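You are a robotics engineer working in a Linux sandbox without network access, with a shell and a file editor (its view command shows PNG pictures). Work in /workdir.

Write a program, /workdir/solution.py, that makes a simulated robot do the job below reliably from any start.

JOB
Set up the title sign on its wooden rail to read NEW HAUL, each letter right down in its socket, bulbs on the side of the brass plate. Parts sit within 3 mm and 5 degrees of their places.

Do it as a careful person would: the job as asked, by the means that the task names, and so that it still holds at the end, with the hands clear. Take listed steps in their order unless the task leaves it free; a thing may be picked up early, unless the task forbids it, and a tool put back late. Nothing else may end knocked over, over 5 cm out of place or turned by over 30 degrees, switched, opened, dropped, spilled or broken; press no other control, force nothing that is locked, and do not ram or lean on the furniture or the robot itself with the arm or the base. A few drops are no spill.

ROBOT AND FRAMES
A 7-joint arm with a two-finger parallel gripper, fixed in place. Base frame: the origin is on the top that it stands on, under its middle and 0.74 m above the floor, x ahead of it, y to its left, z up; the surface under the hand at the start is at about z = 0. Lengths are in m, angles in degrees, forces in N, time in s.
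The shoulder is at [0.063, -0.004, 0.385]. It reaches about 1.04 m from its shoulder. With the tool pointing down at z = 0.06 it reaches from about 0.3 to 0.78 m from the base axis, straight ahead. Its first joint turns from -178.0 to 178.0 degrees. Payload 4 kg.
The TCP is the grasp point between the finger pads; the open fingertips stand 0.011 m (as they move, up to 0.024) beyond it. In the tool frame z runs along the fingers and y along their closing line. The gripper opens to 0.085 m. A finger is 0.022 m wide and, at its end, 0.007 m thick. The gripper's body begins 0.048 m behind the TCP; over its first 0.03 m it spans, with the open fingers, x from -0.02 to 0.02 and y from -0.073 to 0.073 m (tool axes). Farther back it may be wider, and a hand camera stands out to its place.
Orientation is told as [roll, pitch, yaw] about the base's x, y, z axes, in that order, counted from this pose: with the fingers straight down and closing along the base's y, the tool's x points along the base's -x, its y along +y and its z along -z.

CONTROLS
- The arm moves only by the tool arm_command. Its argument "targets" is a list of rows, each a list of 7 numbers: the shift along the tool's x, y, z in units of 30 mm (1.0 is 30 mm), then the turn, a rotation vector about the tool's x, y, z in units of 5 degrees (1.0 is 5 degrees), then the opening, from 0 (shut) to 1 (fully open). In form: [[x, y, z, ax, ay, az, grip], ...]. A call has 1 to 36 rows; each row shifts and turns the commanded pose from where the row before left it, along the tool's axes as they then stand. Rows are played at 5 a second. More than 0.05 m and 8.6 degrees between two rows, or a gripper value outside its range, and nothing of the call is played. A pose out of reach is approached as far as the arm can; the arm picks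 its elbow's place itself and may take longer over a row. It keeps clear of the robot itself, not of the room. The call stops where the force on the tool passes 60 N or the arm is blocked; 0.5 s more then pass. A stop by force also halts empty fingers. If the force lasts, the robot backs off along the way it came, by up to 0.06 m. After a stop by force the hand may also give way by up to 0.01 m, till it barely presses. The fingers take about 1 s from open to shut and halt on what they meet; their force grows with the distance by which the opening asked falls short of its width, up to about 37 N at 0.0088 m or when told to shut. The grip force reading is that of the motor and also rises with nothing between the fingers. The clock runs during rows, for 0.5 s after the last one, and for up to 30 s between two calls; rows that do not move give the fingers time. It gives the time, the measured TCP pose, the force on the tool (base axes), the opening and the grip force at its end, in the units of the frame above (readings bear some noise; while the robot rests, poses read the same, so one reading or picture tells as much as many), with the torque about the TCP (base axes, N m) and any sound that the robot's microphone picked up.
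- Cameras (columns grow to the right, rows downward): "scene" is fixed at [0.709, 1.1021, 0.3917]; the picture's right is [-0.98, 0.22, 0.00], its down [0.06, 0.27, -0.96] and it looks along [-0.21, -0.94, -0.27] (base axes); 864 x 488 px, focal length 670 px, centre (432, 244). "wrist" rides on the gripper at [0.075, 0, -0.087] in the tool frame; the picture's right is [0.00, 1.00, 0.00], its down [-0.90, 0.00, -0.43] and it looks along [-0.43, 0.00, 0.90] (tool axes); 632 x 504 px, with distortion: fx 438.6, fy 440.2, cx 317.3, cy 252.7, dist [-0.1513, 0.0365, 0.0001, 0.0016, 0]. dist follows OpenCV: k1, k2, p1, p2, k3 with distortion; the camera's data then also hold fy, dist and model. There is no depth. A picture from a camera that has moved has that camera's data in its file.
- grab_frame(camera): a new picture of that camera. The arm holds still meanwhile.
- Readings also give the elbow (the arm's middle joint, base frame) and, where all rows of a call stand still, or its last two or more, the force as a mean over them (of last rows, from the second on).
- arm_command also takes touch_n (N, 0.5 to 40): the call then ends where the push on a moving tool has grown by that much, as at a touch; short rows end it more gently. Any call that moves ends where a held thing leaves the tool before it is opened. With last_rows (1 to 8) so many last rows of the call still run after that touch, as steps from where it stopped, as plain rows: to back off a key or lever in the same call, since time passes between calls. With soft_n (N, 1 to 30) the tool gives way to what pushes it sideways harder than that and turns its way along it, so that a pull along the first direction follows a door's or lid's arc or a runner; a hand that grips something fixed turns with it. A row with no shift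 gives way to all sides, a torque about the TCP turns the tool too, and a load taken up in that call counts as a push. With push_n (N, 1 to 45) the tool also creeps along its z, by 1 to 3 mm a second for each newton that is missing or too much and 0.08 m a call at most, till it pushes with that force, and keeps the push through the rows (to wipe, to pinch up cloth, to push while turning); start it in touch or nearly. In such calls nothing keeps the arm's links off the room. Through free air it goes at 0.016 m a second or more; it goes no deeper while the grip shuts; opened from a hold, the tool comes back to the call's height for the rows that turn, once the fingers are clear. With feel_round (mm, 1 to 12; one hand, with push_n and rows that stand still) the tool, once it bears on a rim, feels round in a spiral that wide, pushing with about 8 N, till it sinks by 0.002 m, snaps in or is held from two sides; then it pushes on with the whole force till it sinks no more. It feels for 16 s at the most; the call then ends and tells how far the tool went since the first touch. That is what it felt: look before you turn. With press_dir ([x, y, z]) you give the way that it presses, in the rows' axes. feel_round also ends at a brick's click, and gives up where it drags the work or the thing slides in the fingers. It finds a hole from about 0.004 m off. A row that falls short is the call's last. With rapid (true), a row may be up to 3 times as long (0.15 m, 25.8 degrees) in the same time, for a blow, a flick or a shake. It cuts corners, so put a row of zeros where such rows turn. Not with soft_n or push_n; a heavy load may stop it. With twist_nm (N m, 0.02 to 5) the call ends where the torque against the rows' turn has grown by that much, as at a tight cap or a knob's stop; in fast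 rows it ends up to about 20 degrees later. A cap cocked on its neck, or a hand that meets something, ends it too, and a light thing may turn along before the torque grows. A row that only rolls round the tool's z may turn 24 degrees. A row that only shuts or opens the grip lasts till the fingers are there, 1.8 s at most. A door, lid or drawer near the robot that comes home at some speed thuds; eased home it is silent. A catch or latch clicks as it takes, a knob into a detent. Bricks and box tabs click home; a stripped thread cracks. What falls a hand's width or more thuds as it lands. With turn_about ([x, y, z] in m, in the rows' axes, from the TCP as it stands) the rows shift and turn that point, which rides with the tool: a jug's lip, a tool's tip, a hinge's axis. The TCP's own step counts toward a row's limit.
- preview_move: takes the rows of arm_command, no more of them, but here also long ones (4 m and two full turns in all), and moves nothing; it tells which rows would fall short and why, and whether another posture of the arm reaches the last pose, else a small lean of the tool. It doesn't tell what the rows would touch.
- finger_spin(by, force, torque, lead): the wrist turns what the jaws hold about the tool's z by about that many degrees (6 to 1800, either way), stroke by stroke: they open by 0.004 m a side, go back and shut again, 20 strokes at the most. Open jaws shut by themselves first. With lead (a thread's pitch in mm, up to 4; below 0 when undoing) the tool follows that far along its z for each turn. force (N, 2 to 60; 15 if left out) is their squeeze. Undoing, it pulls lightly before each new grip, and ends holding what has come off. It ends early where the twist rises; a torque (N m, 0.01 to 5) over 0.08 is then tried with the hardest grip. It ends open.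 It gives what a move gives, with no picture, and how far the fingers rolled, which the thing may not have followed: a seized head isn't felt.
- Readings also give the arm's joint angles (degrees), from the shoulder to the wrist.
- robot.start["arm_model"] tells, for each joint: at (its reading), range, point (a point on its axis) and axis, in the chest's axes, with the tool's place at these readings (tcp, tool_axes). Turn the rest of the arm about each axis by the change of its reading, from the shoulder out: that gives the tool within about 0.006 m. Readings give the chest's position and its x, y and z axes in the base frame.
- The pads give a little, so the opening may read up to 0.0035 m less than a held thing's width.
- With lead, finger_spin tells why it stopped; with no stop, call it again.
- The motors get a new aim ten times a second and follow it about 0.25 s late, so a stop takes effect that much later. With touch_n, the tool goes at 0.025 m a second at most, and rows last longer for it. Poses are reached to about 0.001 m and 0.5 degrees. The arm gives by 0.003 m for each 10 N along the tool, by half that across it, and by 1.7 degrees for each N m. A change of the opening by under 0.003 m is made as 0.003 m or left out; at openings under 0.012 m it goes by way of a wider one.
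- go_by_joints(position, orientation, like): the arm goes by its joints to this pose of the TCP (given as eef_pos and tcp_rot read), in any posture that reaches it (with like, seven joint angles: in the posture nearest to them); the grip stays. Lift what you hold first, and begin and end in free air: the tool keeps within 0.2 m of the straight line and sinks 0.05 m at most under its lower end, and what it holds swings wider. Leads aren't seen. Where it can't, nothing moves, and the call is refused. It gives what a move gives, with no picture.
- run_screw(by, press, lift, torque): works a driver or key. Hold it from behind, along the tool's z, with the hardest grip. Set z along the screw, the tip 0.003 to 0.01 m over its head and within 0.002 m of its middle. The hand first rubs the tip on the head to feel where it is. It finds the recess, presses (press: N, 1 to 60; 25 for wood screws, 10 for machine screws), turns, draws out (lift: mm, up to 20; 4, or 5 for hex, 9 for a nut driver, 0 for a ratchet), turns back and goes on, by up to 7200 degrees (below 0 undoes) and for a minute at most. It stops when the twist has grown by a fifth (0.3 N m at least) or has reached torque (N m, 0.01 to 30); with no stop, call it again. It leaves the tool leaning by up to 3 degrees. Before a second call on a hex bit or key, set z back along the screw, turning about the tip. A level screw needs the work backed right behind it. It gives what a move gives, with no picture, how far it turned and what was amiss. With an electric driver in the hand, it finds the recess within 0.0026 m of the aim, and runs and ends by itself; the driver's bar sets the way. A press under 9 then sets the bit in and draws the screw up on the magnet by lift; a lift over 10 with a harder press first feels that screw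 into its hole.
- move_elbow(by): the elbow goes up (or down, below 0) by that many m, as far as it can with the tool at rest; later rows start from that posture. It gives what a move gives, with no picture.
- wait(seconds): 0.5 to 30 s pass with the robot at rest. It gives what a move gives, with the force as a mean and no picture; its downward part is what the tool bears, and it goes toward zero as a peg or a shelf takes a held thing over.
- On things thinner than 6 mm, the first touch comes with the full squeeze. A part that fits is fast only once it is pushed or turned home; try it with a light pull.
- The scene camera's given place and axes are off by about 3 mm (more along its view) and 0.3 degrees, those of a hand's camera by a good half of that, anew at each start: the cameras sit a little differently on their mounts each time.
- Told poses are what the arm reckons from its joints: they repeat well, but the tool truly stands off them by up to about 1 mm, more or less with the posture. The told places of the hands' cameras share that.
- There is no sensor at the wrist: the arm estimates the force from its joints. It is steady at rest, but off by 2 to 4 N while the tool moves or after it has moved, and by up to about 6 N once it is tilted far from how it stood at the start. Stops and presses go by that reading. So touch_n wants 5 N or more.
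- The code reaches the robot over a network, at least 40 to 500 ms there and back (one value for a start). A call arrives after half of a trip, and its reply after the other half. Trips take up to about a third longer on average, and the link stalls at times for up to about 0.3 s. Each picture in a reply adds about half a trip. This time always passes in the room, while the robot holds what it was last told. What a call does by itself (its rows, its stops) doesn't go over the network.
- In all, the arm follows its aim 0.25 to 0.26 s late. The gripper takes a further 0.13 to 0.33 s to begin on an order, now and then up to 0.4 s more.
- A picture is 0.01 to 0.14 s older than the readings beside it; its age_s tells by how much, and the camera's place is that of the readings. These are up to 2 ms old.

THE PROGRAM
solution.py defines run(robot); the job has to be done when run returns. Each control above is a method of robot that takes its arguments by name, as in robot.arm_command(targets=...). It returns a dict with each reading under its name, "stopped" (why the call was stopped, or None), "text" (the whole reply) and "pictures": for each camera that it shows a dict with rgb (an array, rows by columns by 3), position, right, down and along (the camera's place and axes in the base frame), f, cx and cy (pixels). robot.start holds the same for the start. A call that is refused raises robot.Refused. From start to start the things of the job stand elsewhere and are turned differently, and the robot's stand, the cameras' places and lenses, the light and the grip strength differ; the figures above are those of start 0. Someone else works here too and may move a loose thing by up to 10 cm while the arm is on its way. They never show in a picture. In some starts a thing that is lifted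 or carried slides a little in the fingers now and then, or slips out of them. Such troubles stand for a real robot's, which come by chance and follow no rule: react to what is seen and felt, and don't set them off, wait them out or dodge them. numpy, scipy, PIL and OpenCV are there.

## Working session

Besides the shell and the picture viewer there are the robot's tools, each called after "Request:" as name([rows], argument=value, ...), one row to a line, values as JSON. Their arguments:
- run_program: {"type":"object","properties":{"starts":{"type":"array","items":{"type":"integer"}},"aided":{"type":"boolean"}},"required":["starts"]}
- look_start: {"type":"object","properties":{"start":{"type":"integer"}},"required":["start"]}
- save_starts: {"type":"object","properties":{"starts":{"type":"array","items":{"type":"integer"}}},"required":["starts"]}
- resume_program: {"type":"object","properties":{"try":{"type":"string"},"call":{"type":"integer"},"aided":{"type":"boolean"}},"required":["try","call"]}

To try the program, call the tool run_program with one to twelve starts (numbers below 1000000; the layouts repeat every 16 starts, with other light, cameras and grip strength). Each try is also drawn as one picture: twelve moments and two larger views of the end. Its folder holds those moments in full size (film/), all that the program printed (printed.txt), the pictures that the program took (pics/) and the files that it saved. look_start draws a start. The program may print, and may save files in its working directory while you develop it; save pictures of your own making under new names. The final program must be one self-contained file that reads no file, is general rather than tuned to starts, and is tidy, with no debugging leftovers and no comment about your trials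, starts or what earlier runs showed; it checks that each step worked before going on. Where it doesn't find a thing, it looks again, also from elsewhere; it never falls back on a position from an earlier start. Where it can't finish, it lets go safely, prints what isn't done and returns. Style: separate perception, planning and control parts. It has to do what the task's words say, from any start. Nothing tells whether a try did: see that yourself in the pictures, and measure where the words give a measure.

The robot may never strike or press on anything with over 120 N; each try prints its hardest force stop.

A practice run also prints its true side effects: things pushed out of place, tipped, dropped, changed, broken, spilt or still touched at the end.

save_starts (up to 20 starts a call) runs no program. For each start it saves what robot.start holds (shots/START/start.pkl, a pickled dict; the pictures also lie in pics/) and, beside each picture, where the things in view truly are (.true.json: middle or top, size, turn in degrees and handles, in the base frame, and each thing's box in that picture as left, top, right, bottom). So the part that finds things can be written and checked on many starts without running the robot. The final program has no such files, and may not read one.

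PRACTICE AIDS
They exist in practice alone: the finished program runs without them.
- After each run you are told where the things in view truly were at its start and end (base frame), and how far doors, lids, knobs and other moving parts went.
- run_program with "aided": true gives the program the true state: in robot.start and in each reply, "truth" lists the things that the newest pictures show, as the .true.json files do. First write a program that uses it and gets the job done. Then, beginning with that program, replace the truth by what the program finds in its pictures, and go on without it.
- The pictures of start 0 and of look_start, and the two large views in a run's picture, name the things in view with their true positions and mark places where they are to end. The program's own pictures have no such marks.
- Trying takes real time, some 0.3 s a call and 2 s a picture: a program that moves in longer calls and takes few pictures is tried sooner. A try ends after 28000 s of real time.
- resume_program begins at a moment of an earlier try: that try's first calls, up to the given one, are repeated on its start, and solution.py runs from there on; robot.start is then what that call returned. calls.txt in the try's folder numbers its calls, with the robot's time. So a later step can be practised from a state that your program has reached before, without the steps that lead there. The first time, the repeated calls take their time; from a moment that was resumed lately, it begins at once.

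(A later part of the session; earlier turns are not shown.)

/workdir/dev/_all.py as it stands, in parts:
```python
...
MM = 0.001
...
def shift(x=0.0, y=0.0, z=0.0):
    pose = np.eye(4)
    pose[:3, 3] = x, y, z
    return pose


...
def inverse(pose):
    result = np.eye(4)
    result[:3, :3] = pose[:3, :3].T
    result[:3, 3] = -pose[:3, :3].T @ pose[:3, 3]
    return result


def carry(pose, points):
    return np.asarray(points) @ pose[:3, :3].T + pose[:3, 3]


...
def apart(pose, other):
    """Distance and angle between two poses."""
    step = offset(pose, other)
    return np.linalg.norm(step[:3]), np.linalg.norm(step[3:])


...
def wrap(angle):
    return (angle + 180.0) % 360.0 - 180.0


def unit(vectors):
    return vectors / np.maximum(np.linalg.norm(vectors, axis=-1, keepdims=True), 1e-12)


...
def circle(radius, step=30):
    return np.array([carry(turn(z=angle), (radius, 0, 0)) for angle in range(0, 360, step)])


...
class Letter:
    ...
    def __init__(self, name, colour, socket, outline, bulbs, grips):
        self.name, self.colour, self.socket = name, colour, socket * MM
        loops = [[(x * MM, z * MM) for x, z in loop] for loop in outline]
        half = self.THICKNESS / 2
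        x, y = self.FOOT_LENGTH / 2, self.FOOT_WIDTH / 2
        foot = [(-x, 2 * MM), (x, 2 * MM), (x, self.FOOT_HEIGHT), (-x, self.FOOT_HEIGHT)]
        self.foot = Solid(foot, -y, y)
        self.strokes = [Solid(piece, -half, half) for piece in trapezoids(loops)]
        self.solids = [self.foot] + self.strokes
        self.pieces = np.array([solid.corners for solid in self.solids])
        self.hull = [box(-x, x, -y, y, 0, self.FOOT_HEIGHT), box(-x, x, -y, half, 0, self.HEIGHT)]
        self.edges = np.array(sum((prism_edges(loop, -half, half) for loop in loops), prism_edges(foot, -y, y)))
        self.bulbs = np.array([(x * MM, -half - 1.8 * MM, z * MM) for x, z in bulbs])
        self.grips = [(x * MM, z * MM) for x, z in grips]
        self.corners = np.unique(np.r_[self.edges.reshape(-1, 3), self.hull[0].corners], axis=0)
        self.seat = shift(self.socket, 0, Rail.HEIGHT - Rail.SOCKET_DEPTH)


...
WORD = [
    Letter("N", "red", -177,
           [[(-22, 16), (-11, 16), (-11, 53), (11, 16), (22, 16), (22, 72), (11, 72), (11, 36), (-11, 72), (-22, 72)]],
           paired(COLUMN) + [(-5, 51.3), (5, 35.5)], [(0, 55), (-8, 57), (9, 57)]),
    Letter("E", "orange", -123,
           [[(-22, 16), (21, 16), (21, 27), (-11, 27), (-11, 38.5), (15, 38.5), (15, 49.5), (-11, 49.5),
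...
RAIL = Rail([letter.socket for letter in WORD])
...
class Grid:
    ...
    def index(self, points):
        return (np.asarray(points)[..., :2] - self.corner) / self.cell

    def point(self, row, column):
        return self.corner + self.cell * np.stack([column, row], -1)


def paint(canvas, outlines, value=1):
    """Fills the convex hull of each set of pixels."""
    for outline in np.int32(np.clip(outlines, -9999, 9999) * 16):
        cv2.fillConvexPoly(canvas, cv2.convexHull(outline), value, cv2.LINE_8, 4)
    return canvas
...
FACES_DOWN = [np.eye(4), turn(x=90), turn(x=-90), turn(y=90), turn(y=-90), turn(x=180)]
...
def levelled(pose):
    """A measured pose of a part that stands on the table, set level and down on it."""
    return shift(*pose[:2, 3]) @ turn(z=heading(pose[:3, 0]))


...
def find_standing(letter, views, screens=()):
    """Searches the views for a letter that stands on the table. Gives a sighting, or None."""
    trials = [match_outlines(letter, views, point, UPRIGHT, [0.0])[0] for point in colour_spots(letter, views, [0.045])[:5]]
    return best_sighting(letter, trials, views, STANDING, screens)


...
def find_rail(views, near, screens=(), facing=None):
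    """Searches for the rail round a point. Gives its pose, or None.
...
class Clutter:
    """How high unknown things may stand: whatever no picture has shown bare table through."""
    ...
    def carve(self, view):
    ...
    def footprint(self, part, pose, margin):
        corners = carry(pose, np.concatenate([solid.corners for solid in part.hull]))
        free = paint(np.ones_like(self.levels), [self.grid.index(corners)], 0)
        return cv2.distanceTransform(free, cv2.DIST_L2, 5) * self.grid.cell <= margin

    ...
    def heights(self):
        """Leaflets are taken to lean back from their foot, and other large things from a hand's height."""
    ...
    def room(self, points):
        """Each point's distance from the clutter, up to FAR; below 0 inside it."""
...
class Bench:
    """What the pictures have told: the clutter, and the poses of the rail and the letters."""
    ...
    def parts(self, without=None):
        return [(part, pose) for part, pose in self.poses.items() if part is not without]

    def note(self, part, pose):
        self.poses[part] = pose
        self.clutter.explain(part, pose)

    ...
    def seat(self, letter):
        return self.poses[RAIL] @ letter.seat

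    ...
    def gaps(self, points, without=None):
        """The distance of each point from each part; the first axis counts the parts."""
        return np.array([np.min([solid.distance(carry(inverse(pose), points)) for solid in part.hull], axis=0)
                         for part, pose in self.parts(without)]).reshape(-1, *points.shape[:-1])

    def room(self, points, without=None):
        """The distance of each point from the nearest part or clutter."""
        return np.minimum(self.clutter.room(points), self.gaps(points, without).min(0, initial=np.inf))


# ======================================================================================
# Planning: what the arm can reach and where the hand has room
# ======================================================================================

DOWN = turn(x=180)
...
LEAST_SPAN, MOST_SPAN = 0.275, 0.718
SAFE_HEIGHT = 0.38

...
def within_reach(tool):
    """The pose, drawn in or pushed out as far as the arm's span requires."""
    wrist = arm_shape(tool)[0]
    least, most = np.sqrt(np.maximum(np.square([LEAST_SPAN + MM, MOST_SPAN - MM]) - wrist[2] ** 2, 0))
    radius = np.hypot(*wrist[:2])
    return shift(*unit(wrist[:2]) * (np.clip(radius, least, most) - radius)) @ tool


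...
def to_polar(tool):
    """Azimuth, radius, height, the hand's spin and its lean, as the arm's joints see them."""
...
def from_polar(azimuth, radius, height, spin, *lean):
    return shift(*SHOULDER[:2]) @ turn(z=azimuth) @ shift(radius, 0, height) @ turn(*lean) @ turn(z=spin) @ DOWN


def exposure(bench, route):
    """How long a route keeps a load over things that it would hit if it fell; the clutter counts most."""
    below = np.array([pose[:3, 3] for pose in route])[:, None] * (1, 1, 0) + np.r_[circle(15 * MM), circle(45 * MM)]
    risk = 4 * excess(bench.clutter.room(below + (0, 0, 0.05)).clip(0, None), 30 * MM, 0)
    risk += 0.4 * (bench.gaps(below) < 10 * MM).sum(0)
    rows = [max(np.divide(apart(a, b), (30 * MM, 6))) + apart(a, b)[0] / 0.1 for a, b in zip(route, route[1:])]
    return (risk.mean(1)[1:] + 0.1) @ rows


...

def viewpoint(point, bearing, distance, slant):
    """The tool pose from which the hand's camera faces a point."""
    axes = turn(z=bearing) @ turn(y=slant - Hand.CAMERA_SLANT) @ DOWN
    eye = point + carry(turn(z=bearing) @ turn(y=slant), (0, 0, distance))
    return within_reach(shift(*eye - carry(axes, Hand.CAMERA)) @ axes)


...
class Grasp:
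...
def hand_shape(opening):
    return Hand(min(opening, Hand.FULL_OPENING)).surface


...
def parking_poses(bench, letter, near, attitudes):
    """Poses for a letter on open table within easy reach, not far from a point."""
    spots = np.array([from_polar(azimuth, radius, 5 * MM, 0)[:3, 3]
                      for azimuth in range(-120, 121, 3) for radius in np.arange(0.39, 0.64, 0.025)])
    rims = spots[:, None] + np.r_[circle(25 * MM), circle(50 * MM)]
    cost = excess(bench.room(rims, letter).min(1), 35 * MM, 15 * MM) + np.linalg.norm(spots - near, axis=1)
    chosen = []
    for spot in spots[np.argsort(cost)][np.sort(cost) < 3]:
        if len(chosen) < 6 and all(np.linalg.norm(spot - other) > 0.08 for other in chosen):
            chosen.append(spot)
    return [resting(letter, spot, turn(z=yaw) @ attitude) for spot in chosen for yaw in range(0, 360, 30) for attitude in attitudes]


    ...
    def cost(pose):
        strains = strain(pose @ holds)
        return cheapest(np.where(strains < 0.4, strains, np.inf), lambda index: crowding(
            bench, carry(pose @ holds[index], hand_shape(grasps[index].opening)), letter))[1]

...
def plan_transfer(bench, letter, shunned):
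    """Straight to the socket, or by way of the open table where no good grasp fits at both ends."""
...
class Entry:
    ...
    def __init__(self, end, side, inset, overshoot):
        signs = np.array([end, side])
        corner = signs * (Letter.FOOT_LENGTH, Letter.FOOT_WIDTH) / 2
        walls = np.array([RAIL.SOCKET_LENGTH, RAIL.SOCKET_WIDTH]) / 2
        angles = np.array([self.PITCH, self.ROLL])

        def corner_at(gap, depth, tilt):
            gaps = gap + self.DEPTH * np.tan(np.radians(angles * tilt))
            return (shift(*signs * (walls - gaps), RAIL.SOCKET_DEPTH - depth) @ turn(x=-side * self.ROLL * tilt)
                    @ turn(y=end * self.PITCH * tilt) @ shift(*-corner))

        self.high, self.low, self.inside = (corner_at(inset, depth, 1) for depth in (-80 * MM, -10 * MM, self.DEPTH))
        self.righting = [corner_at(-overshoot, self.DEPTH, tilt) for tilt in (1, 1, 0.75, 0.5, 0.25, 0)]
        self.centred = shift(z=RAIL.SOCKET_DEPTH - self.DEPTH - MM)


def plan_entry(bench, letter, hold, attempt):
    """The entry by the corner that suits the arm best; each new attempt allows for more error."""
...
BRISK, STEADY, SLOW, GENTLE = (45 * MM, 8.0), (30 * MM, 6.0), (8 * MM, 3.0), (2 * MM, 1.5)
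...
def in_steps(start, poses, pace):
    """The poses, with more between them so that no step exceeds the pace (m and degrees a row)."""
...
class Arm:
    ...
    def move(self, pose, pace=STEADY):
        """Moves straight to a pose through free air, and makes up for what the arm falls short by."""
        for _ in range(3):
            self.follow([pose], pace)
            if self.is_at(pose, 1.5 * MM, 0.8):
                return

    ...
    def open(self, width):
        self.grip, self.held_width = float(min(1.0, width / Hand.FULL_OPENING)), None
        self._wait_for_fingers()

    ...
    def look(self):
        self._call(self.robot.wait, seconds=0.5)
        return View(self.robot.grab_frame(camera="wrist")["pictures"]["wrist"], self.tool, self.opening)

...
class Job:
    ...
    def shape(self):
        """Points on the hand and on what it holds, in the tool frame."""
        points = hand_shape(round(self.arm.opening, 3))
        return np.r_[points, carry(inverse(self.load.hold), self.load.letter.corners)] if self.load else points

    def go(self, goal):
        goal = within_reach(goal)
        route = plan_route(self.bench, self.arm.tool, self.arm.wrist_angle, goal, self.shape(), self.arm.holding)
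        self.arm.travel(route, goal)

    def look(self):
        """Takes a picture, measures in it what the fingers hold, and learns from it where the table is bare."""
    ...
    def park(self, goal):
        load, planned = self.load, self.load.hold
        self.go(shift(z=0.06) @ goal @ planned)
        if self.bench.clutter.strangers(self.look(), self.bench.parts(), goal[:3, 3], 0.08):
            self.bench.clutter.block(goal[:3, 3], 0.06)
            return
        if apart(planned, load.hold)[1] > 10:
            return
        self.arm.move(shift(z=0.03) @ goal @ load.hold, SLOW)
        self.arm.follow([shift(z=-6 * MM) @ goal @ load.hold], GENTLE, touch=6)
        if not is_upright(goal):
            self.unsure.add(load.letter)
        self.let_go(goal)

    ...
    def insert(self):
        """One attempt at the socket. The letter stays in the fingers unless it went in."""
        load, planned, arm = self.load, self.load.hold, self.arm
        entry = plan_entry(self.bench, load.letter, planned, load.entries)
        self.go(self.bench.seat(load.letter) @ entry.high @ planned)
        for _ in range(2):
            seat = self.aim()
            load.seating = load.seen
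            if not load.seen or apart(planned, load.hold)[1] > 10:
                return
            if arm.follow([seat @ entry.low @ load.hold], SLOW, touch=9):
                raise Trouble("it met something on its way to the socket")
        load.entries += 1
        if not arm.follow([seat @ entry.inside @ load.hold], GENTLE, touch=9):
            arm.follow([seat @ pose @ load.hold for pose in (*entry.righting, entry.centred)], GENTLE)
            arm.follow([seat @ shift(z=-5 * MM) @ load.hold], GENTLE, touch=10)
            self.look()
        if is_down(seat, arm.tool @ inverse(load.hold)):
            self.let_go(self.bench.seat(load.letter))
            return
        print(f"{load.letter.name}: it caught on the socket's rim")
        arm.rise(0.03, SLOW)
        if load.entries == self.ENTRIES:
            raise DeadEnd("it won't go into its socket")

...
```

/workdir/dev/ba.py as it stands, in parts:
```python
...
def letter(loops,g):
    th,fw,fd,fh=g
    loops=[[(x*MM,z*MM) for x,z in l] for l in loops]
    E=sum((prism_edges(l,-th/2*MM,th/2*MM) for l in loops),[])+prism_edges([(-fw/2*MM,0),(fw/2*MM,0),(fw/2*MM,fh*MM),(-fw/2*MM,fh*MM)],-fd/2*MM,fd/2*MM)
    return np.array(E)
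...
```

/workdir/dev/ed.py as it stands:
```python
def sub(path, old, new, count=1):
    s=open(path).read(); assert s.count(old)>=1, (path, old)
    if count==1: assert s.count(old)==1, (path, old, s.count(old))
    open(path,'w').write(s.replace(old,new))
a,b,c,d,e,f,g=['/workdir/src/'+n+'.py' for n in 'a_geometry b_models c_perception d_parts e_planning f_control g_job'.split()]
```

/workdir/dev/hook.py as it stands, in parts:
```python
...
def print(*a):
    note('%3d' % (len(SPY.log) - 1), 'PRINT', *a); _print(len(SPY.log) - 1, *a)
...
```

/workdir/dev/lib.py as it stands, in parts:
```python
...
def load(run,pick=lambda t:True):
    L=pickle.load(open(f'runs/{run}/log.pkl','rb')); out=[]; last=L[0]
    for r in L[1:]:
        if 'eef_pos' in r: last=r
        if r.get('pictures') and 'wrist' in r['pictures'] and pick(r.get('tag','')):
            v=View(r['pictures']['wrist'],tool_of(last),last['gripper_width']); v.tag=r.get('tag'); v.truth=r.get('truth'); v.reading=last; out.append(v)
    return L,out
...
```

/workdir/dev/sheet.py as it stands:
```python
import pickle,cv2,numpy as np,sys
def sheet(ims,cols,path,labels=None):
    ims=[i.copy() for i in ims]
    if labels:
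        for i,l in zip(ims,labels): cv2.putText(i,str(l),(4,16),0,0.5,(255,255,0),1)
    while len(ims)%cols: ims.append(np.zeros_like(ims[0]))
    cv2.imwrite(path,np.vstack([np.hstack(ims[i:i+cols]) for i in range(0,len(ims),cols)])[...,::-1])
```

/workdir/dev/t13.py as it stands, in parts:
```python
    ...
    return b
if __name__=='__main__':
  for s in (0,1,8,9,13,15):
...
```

View /workdir/v/a.png

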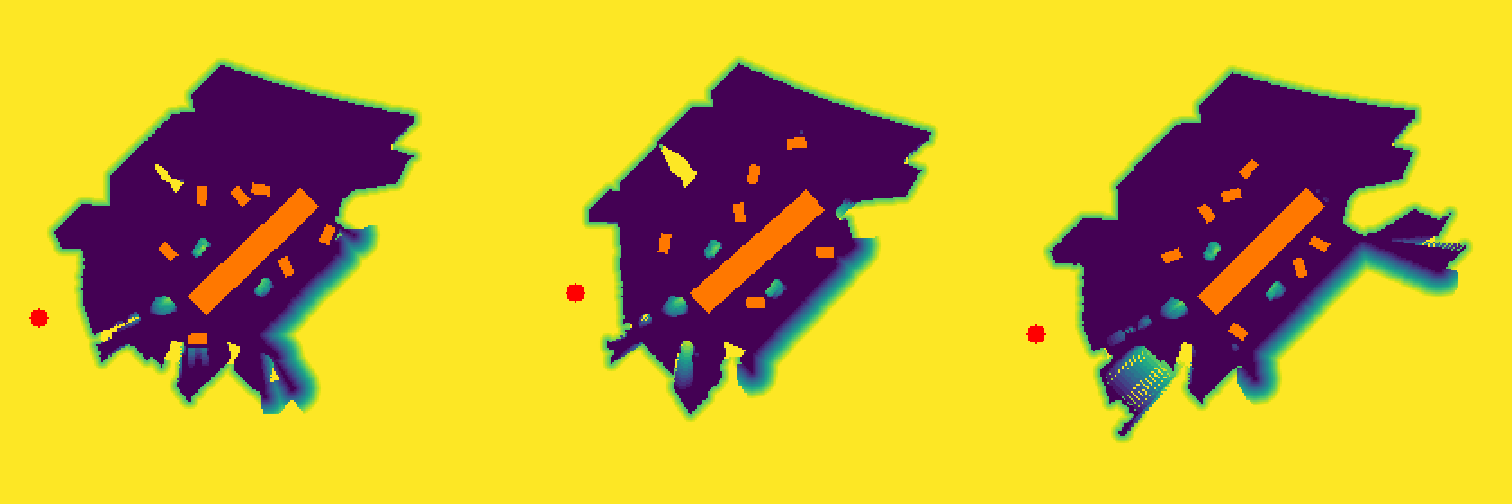

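```bash
cd /workdir && cp -r src dev/src_before_low && cd dev && python - <<'EOF'
from ed import *
sub(b,'''        self.seat = shift(''','''        self.surface = np.array(list(itertools.product(np.linspace(-x, x, 5), (-y, y), np.linspace(0, self.HEIGHT, 5))))
        self.seat = shift(''')
sub(g,"self.load.letter.corners)] if self.load","self.load.letter.surface)] if self.load")
sub(d,'''        return np.minimum(self.clutter.room(points), self.gaps(points, without).min(0, initial=np.inf))
''','''        return np.minimum(self.clutter.room(points), self.gaps(points, without).min(0, initial=np.inf))

    def tops(self):
        """The height of the parts and the clutter at each cell of the clutter's grid."""
        return np.max([self.clutter.heights()] + [self.clutter.footprint(part, pose, 0) * carry(pose, part.hull[-1].corners)[:, 2].max()
                                                  for part, pose in self.parts()], axis=0)
''')
s=open(e).read(); i=s.index("def exposure("); j=s.index("def viewpoint(")
s=s[:i]+'''class Airspace:
    """Where the hand and its load can pass with a margin, and what a letter would meet if it fell."""
    MARGIN, RAMP = 25 * MM, 30 * MM
    SCATTER = np.concatenate([circle(radius) for radius in (0.25, 0.5, 0.75, 1.0)])

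    def __init__(self, bench):
        self.grid, tops = bench.clutter.grid, np.float32(bench.tops())
        disc = cv2.getStructuringElement(cv2.MORPH_ELLIPSE, (2 * round(self.MARGIN / self.grid.cell) + 1,) * 2)
        self.floor = np.minimum(cv2.dilate(tops, disc) + self.MARGIN, SAFE_HEIGHT)
        clutter = cv2.dilate(np.uint8(bench.clutter.heights() > 15 * MM), disc)
        self.harm = np.maximum(clutter, 0.1 * (self.floor > self.MARGIN + 15 * MM))

    def shortfall(self, tools, shape):
        """By how much each tool pose must be lifted for a shape in the tool frame to pass there."""
        points = shape @ np.swapaxes(tools[:, :3, :3], 1, 2) + tools[:, None, :3, 3]
        return (self.grid.read(self.floor, points) - points[..., 2]).max(1)

    def hazard(self, points):
        """How likely a letter that falls from each point is to hit the clutter, leave the table or jam."""
        reach = np.maximum(1.1 * points[:, 2] - 25 * MM, 30 * MM)
        return self.grid.read(self.harm, points[:, None] + reach[:, None, None] * self.SCATTER).mean(1) * reach / 0.04

    def exposure(self, route):
        """The hazard along a route, weighted by the time that the load spends on each part of it."""
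        rows = [max(np.divide(apart(a, b), (30 * MM, 6))) + apart(a, b)[0] / 0.1 for a, b in zip(route, route[1:])]
        points = np.array(route)[:, :3, 3]
        return (self.hazard((points[1:] + points[:-1]) / 2) + 0.1) @ rows

    def lifted(self, steps, shape):
        """The poses of polar steps, lifted where a shape needs it, with ramps before and after."""
        steps, numbers = steps.copy(), np.arange(len(steps))
        for _ in range(2):
            route = np.array([within_reach(from_polar(*step)) for step in steps])
            needed = np.maximum(steps[:, 2], ndimage.maximum_filter1d(steps[:, 2] + self.shortfall(route, shape), 3))
            steps[:, 2] = np.max(needed - self.RAMP * np.abs(numbers - numbers[:, None]), axis=1)
        return [within_reach(from_polar(*step)) for step in steps]


def plan_route(bench, start, wrist_angle, goal, shape, loaded):
    """Poses from above the start to above the goal, on which a shape in the tool frame clears everything.

    The empty hand goes straight, save round the robot's base. A load is carried as low as it can be,
    on the way where a fall would do the least harm.
    """
    air, first, last = Airspace(bench), to_polar(start), to_polar(goal)
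    first[3] = wrist_angle + wrap(first[3] - wrist_angle)
    count = 3 + int(np.max(np.abs(last - first) / (3, 0.03, 0.03, 6, 6, 6)))
    steps = np.linspace(first, last, max(count, 14) if loaded and count > 5 else count)
    swing = np.radians(steps[:, 0] - steps[:, 0].mean()).clip(-1.3, 1.3)
    steps[:, 1] = np.maximum(steps[:, 1] * np.cos(swing[0]) / np.cos(swing), np.minimum(steps[:, 1], 0.4))
    if not loaded:
        steps[:, 2] = np.maximum(steps[:, 2], 0.1)
        return air.lifted(steps, shape)
    steps[1:-1, 2] = 0.0
    way = np.array([np.radians(last[0] - first[0]) * steps[:, 1].mean(), last[1] - first[1]])
    aside = np.r_[unit(way)[::-1] * (np.degrees(1 / steps[:, 1].mean()), -1), 0, 0, 0, 0]
    swells = [np.sin(np.pi * np.linspace(0, 1, len(steps)) ** skew) for skew in (1, 0.7, 1.5)]
    bends = [np.outer(swell * size, aside) for swell in swells for size in np.linspace(-0.14, 0.14, 15)]
    routes = [air.lifted(steps + bend, shape) for bend in (bends if count > 5 else [0])]
    return min(routes, key=lambda route: air.exposure([start, *route, goal]))


'''+s[j:]
open(e,'w').write(s)
sub(e,"SAFE_HEIGHT = 0.38","SAFE_HEIGHT = 0.34")
sub(c,'''        return self.corner + self.cell * np.stack([column, row], -1)
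''','''        return self.corner + self.cell * np.stack([column, row], -1)

    def read(self, layer, points):
        """A layer's values under the given points."""
        column, row = np.moveaxis(np.rint(self.index(points)).astype(int).clip(0, self.count - 1), -1, 0)
        return layer[row, column]
''')
sub(e,'''    """Poses for a letter on open table within easy reach, not far from a point."""''','''    """Poses for a letter on open table within easy reach, well off the table's edge and not far from a point."""''')
sub(e,'''    chosen = []
    for spot in spots[np.argsort(cost)][np.sort(cost) < 3]:
''','''    cost += Airspace(bench).hazard(spots + (0, 0, 0.17))
    chosen = []
    for spot in spots[np.argsort(cost)][np.sort(cost) < cost.min() + 0.7]:
''')
sub(e,'''        self.high, self.low, self.inside = (corner_at(inset, depth, 1) for depth in (-80 * MM, -10 * MM, self.DEPTH))
''','''        self.low, self.inside = corner_at(inset, -10 * MM, 1), corner_at(inset, self.DEPTH, 1)
''')
open(e,'a').write('''

def plan_standoff(bench, tool, shape):
    """The lowest place over or beside a tool pose at a socket that can be reached without a close look."""
    along = bench.poses[RAIL][:3, 0]
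    tools = np.array([shift(*along * x * MM) @ tool for x in (0, 32, 40, -32, -40)])
    lifts = Airspace(bench).shortfall(tools, shape).clip(0, None)
    best = np.argmax(lifts < lifts.min() + 12 * MM)
    return shift(z=lifts[best]) @ tools[best]
''')
sub(g,"self.go(self.bench.seat(load.letter) @ entry.high @ planned)","self.go(plan_standoff(self.bench, self.bench.seat(load.letter) @ entry.low @ planned, self.shape()))")
sub(g,"self.go(shift(z=0.06) @ goal @ planned)","self.go(shift(z=0.035) @ goal @ planned)")
sub(g,"self.arm.move(shift(z=0.03) @ goal @ load.hold, SLOW)","self.arm.move(shift(z=0.02) @ goal @ load.hold, SLOW)")
EOF
cd .. && cat > dev/t22.py <<'EOF'
from lib import *
def bench_from(run):
    L,V=load(run,lambda t:t=='survey'); V=V[:3]; c=np.array([.55,.15,0]); st={l:find_standing(l,V) for l in WORD}; sc=[(l,s.pose) for l,s in st.items() if s]
    rail=find_rail(V,c,sc); b=Bench(Clutter(rail[:3,3]))
    for v in V: b.clutter.carve(v)
    b.note(RAIL,levelled(rail))
    for l,p in sc: b.note(l,levelled(p))
    return b
if __name__=='__main__':
  ims=[]; Z=3
  for run in sys.argv[1:]:
    b=bench_from(run); g=b.clutter.grid
    im=cv2.resize(np.uint8(200-(b.tops()/0.1).clip(0,1)*140),None,fx=Z,fy=Z,interpolation=cv2.INTER_NEAREST)[...,None].repeat(3,2)
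    px=lambda p:np.int32((g.index(p)+.5)*Z)
    for p in parking_poses(b,WORD[5],np.array([.45,.43,0]),FACES_DOWN[:1])[::12]: cv2.circle(im,px(p[:3,3]),6,(255,255,255),2)
    for l in WORD:
        if l not in b.poses: continue
        t=plan_transfer(b,l,[]); P=b.poses.pop(l); hold=t.grasp.hold; sh=np.r_[hand_shape(0.018),carry(inverse(hold),l.surface)]
        start=shift(z=.04)@P@hold
        goal=plan_standoff(b,b.seat(l)@plan_entry(b,l,hold,0).low@hold,sh) if t.seating else shift(z=.035)@t.goal@hold
        t0=time.time(); r=plan_route(b,start,to_polar(start)[3],goal,sh,True); dt=time.time()-t0
        fine=in_steps(start,[*r,goal],(0.005,2)); room=min(b.room(carry(p,sh)).min() for p in in_steps(r[0],r[1:],(0.005,2)))
        print(run,l.name,t.seating,'z',[int(p[2,3]*1e3) for p in r[::2]],'goal %.0f'%(goal[2,3]*1e3),'room %.0f'%(room*1e3),'exp %.1f'%Airspace(b).exposure([start,*r,goal]),'%.1fs'%dt)
        for p in fine: k=np.clip((p[2,3]-.08)/.1,0,1); cv2.circle(im,px(p[:3,3]),2,(int(255*k),int(160*(1-k)),0),-1)
        b.note(l,b.seat(l))
    ims.append(im[::-1][120:680,120:680].copy())
  sheet(ims,3,'v/a.png')
EOF
python dev/t22.py 018_start41 018_start38 018_start39
```

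```text
018_start41 N True z [94, 81, 117, 118, 118, 148, 152, 167, 158, 157, 157, 157, 156, 157, 158, 158, 157, 157, 157, 156, 155, 123, 113] goal 113 room 24 exp 26.0 0.8s
018_start41 E True z [169, 169, 130, 89, 89, 90, 90, 90, 90, 129, 161, 162, 162, 162, 162, 175, 175, 175] goal 123 room 25 exp 14.6 0.7s
018_start41 W True z [108, 112, 112, 112, 113, 115, 116, 117, 117, 118, 118, 118, 118, 118, 118, 118, 118, 117, 116, 115, 114, 114, 114] goal 114 room 23 exp 20.7 0.8s
018_start41 H True z [240, 240, 180, 131, 112, 113, 114, 115, 110, 111, 111, 111, 116, 127, 129] goal 129 room 25 exp 47.1 0.5s
018_start41 A True z [170, 171, 171, 172, 172, 153, 153, 153, 153, 150, 150, 172, 172, 172, 172, 172, 170, 169] goal 113 room 24 exp 35.0 0.7s
018_start41 U True z [151, 152, 152, 152, 151, 151, 151, 150, 150, 149, 139, 170, 171, 172, 173, 173, 174, 174, 174, 175, 175, 175, 171, 170, 169] goal 114 room 25 exp 40.5 0.9s
018_start41 L True z [121, 181, 202, 182, 132, 114, 114] goal 114 room 25 exp 17.3 0.3s
018_start38 N True z [95, 83, 122, 151, 154, 154, 153, 113] goal 113 room 25 exp 7.9 0.3s
018_start38 E True z [97, 154, 155, 155, 119, 114, 115] goal 115 room 25 exp 2.4 0.3s
018_start38 W True z [109, 102, 80, 81, 108, 109, 109, 109, 112, 113, 113, 113, 113] goal 113 room 24 exp 10.8 0.5s
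018_start38 H True z [180, 150, 110, 111, 112, 112, 112, 113, 113, 114, 114, 114, 114, 113] goal 114 room 25 exp 22.3 0.5s
018_start38 U True z [109, 82, 83, 119, 153, 175, 176, 176, 176, 170, 139] goal 114 room 25 exp 18.3 0.4s
018_start38 L True z [123, 171, 172, 173, 173, 173, 173] goal 171 room 25 exp 11.1 0.3s
018_start39 N True z [97, 82, 83, 83, 93, 153, 153, 157, 160, 161, 162, 162, 158, 143, 115, 119, 143, 151, 158, 163, 163, 162, 161, 160, 113, 112, 113, 114, 114] goal 114 room 19 exp 18.1 1.0s
018_start39 E True z [97, 86, 83, 84, 84, 85, 107, 110, 112, 114, 114, 114, 115] goal 115 room 22 exp 5.0 0.4s
018_start39 W True z [95, 110, 111, 111, 111, 112, 113] goal 113 room 25 exp 5.4 0.3s
018_start39 H True z [109, 110, 110, 110, 110, 110, 110, 110, 110, 111, 111, 112, 112, 112, 113, 113, 113, 113, 113, 113, 113, 113, 113, 112, 111, 112, 112] goal 113 room 25 exp 26.9 1.0s
018_start39 A True z [109, 169, 170, 173, 173, 174, 175, 175, 173, 173, 122, 114, 105, 106, 107, 108, 168, 169, 170, 171, 172, 172, 170, 169, 168] goal 113 room 25 exp 40.9 0.9s
018_start39 U True z [95, 80, 111, 171, 171, 171, 170] goal 112 room 25 exp 13.0 0.3s
018_start39 L True z [95, 80, 89, 90, 90, 82, 80, 81, 81, 82, 87, 114, 122, 132, 135, 135, 193, 193, 152, 122, 118] goal 118 room 30 exp 29.8 0.7s
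```

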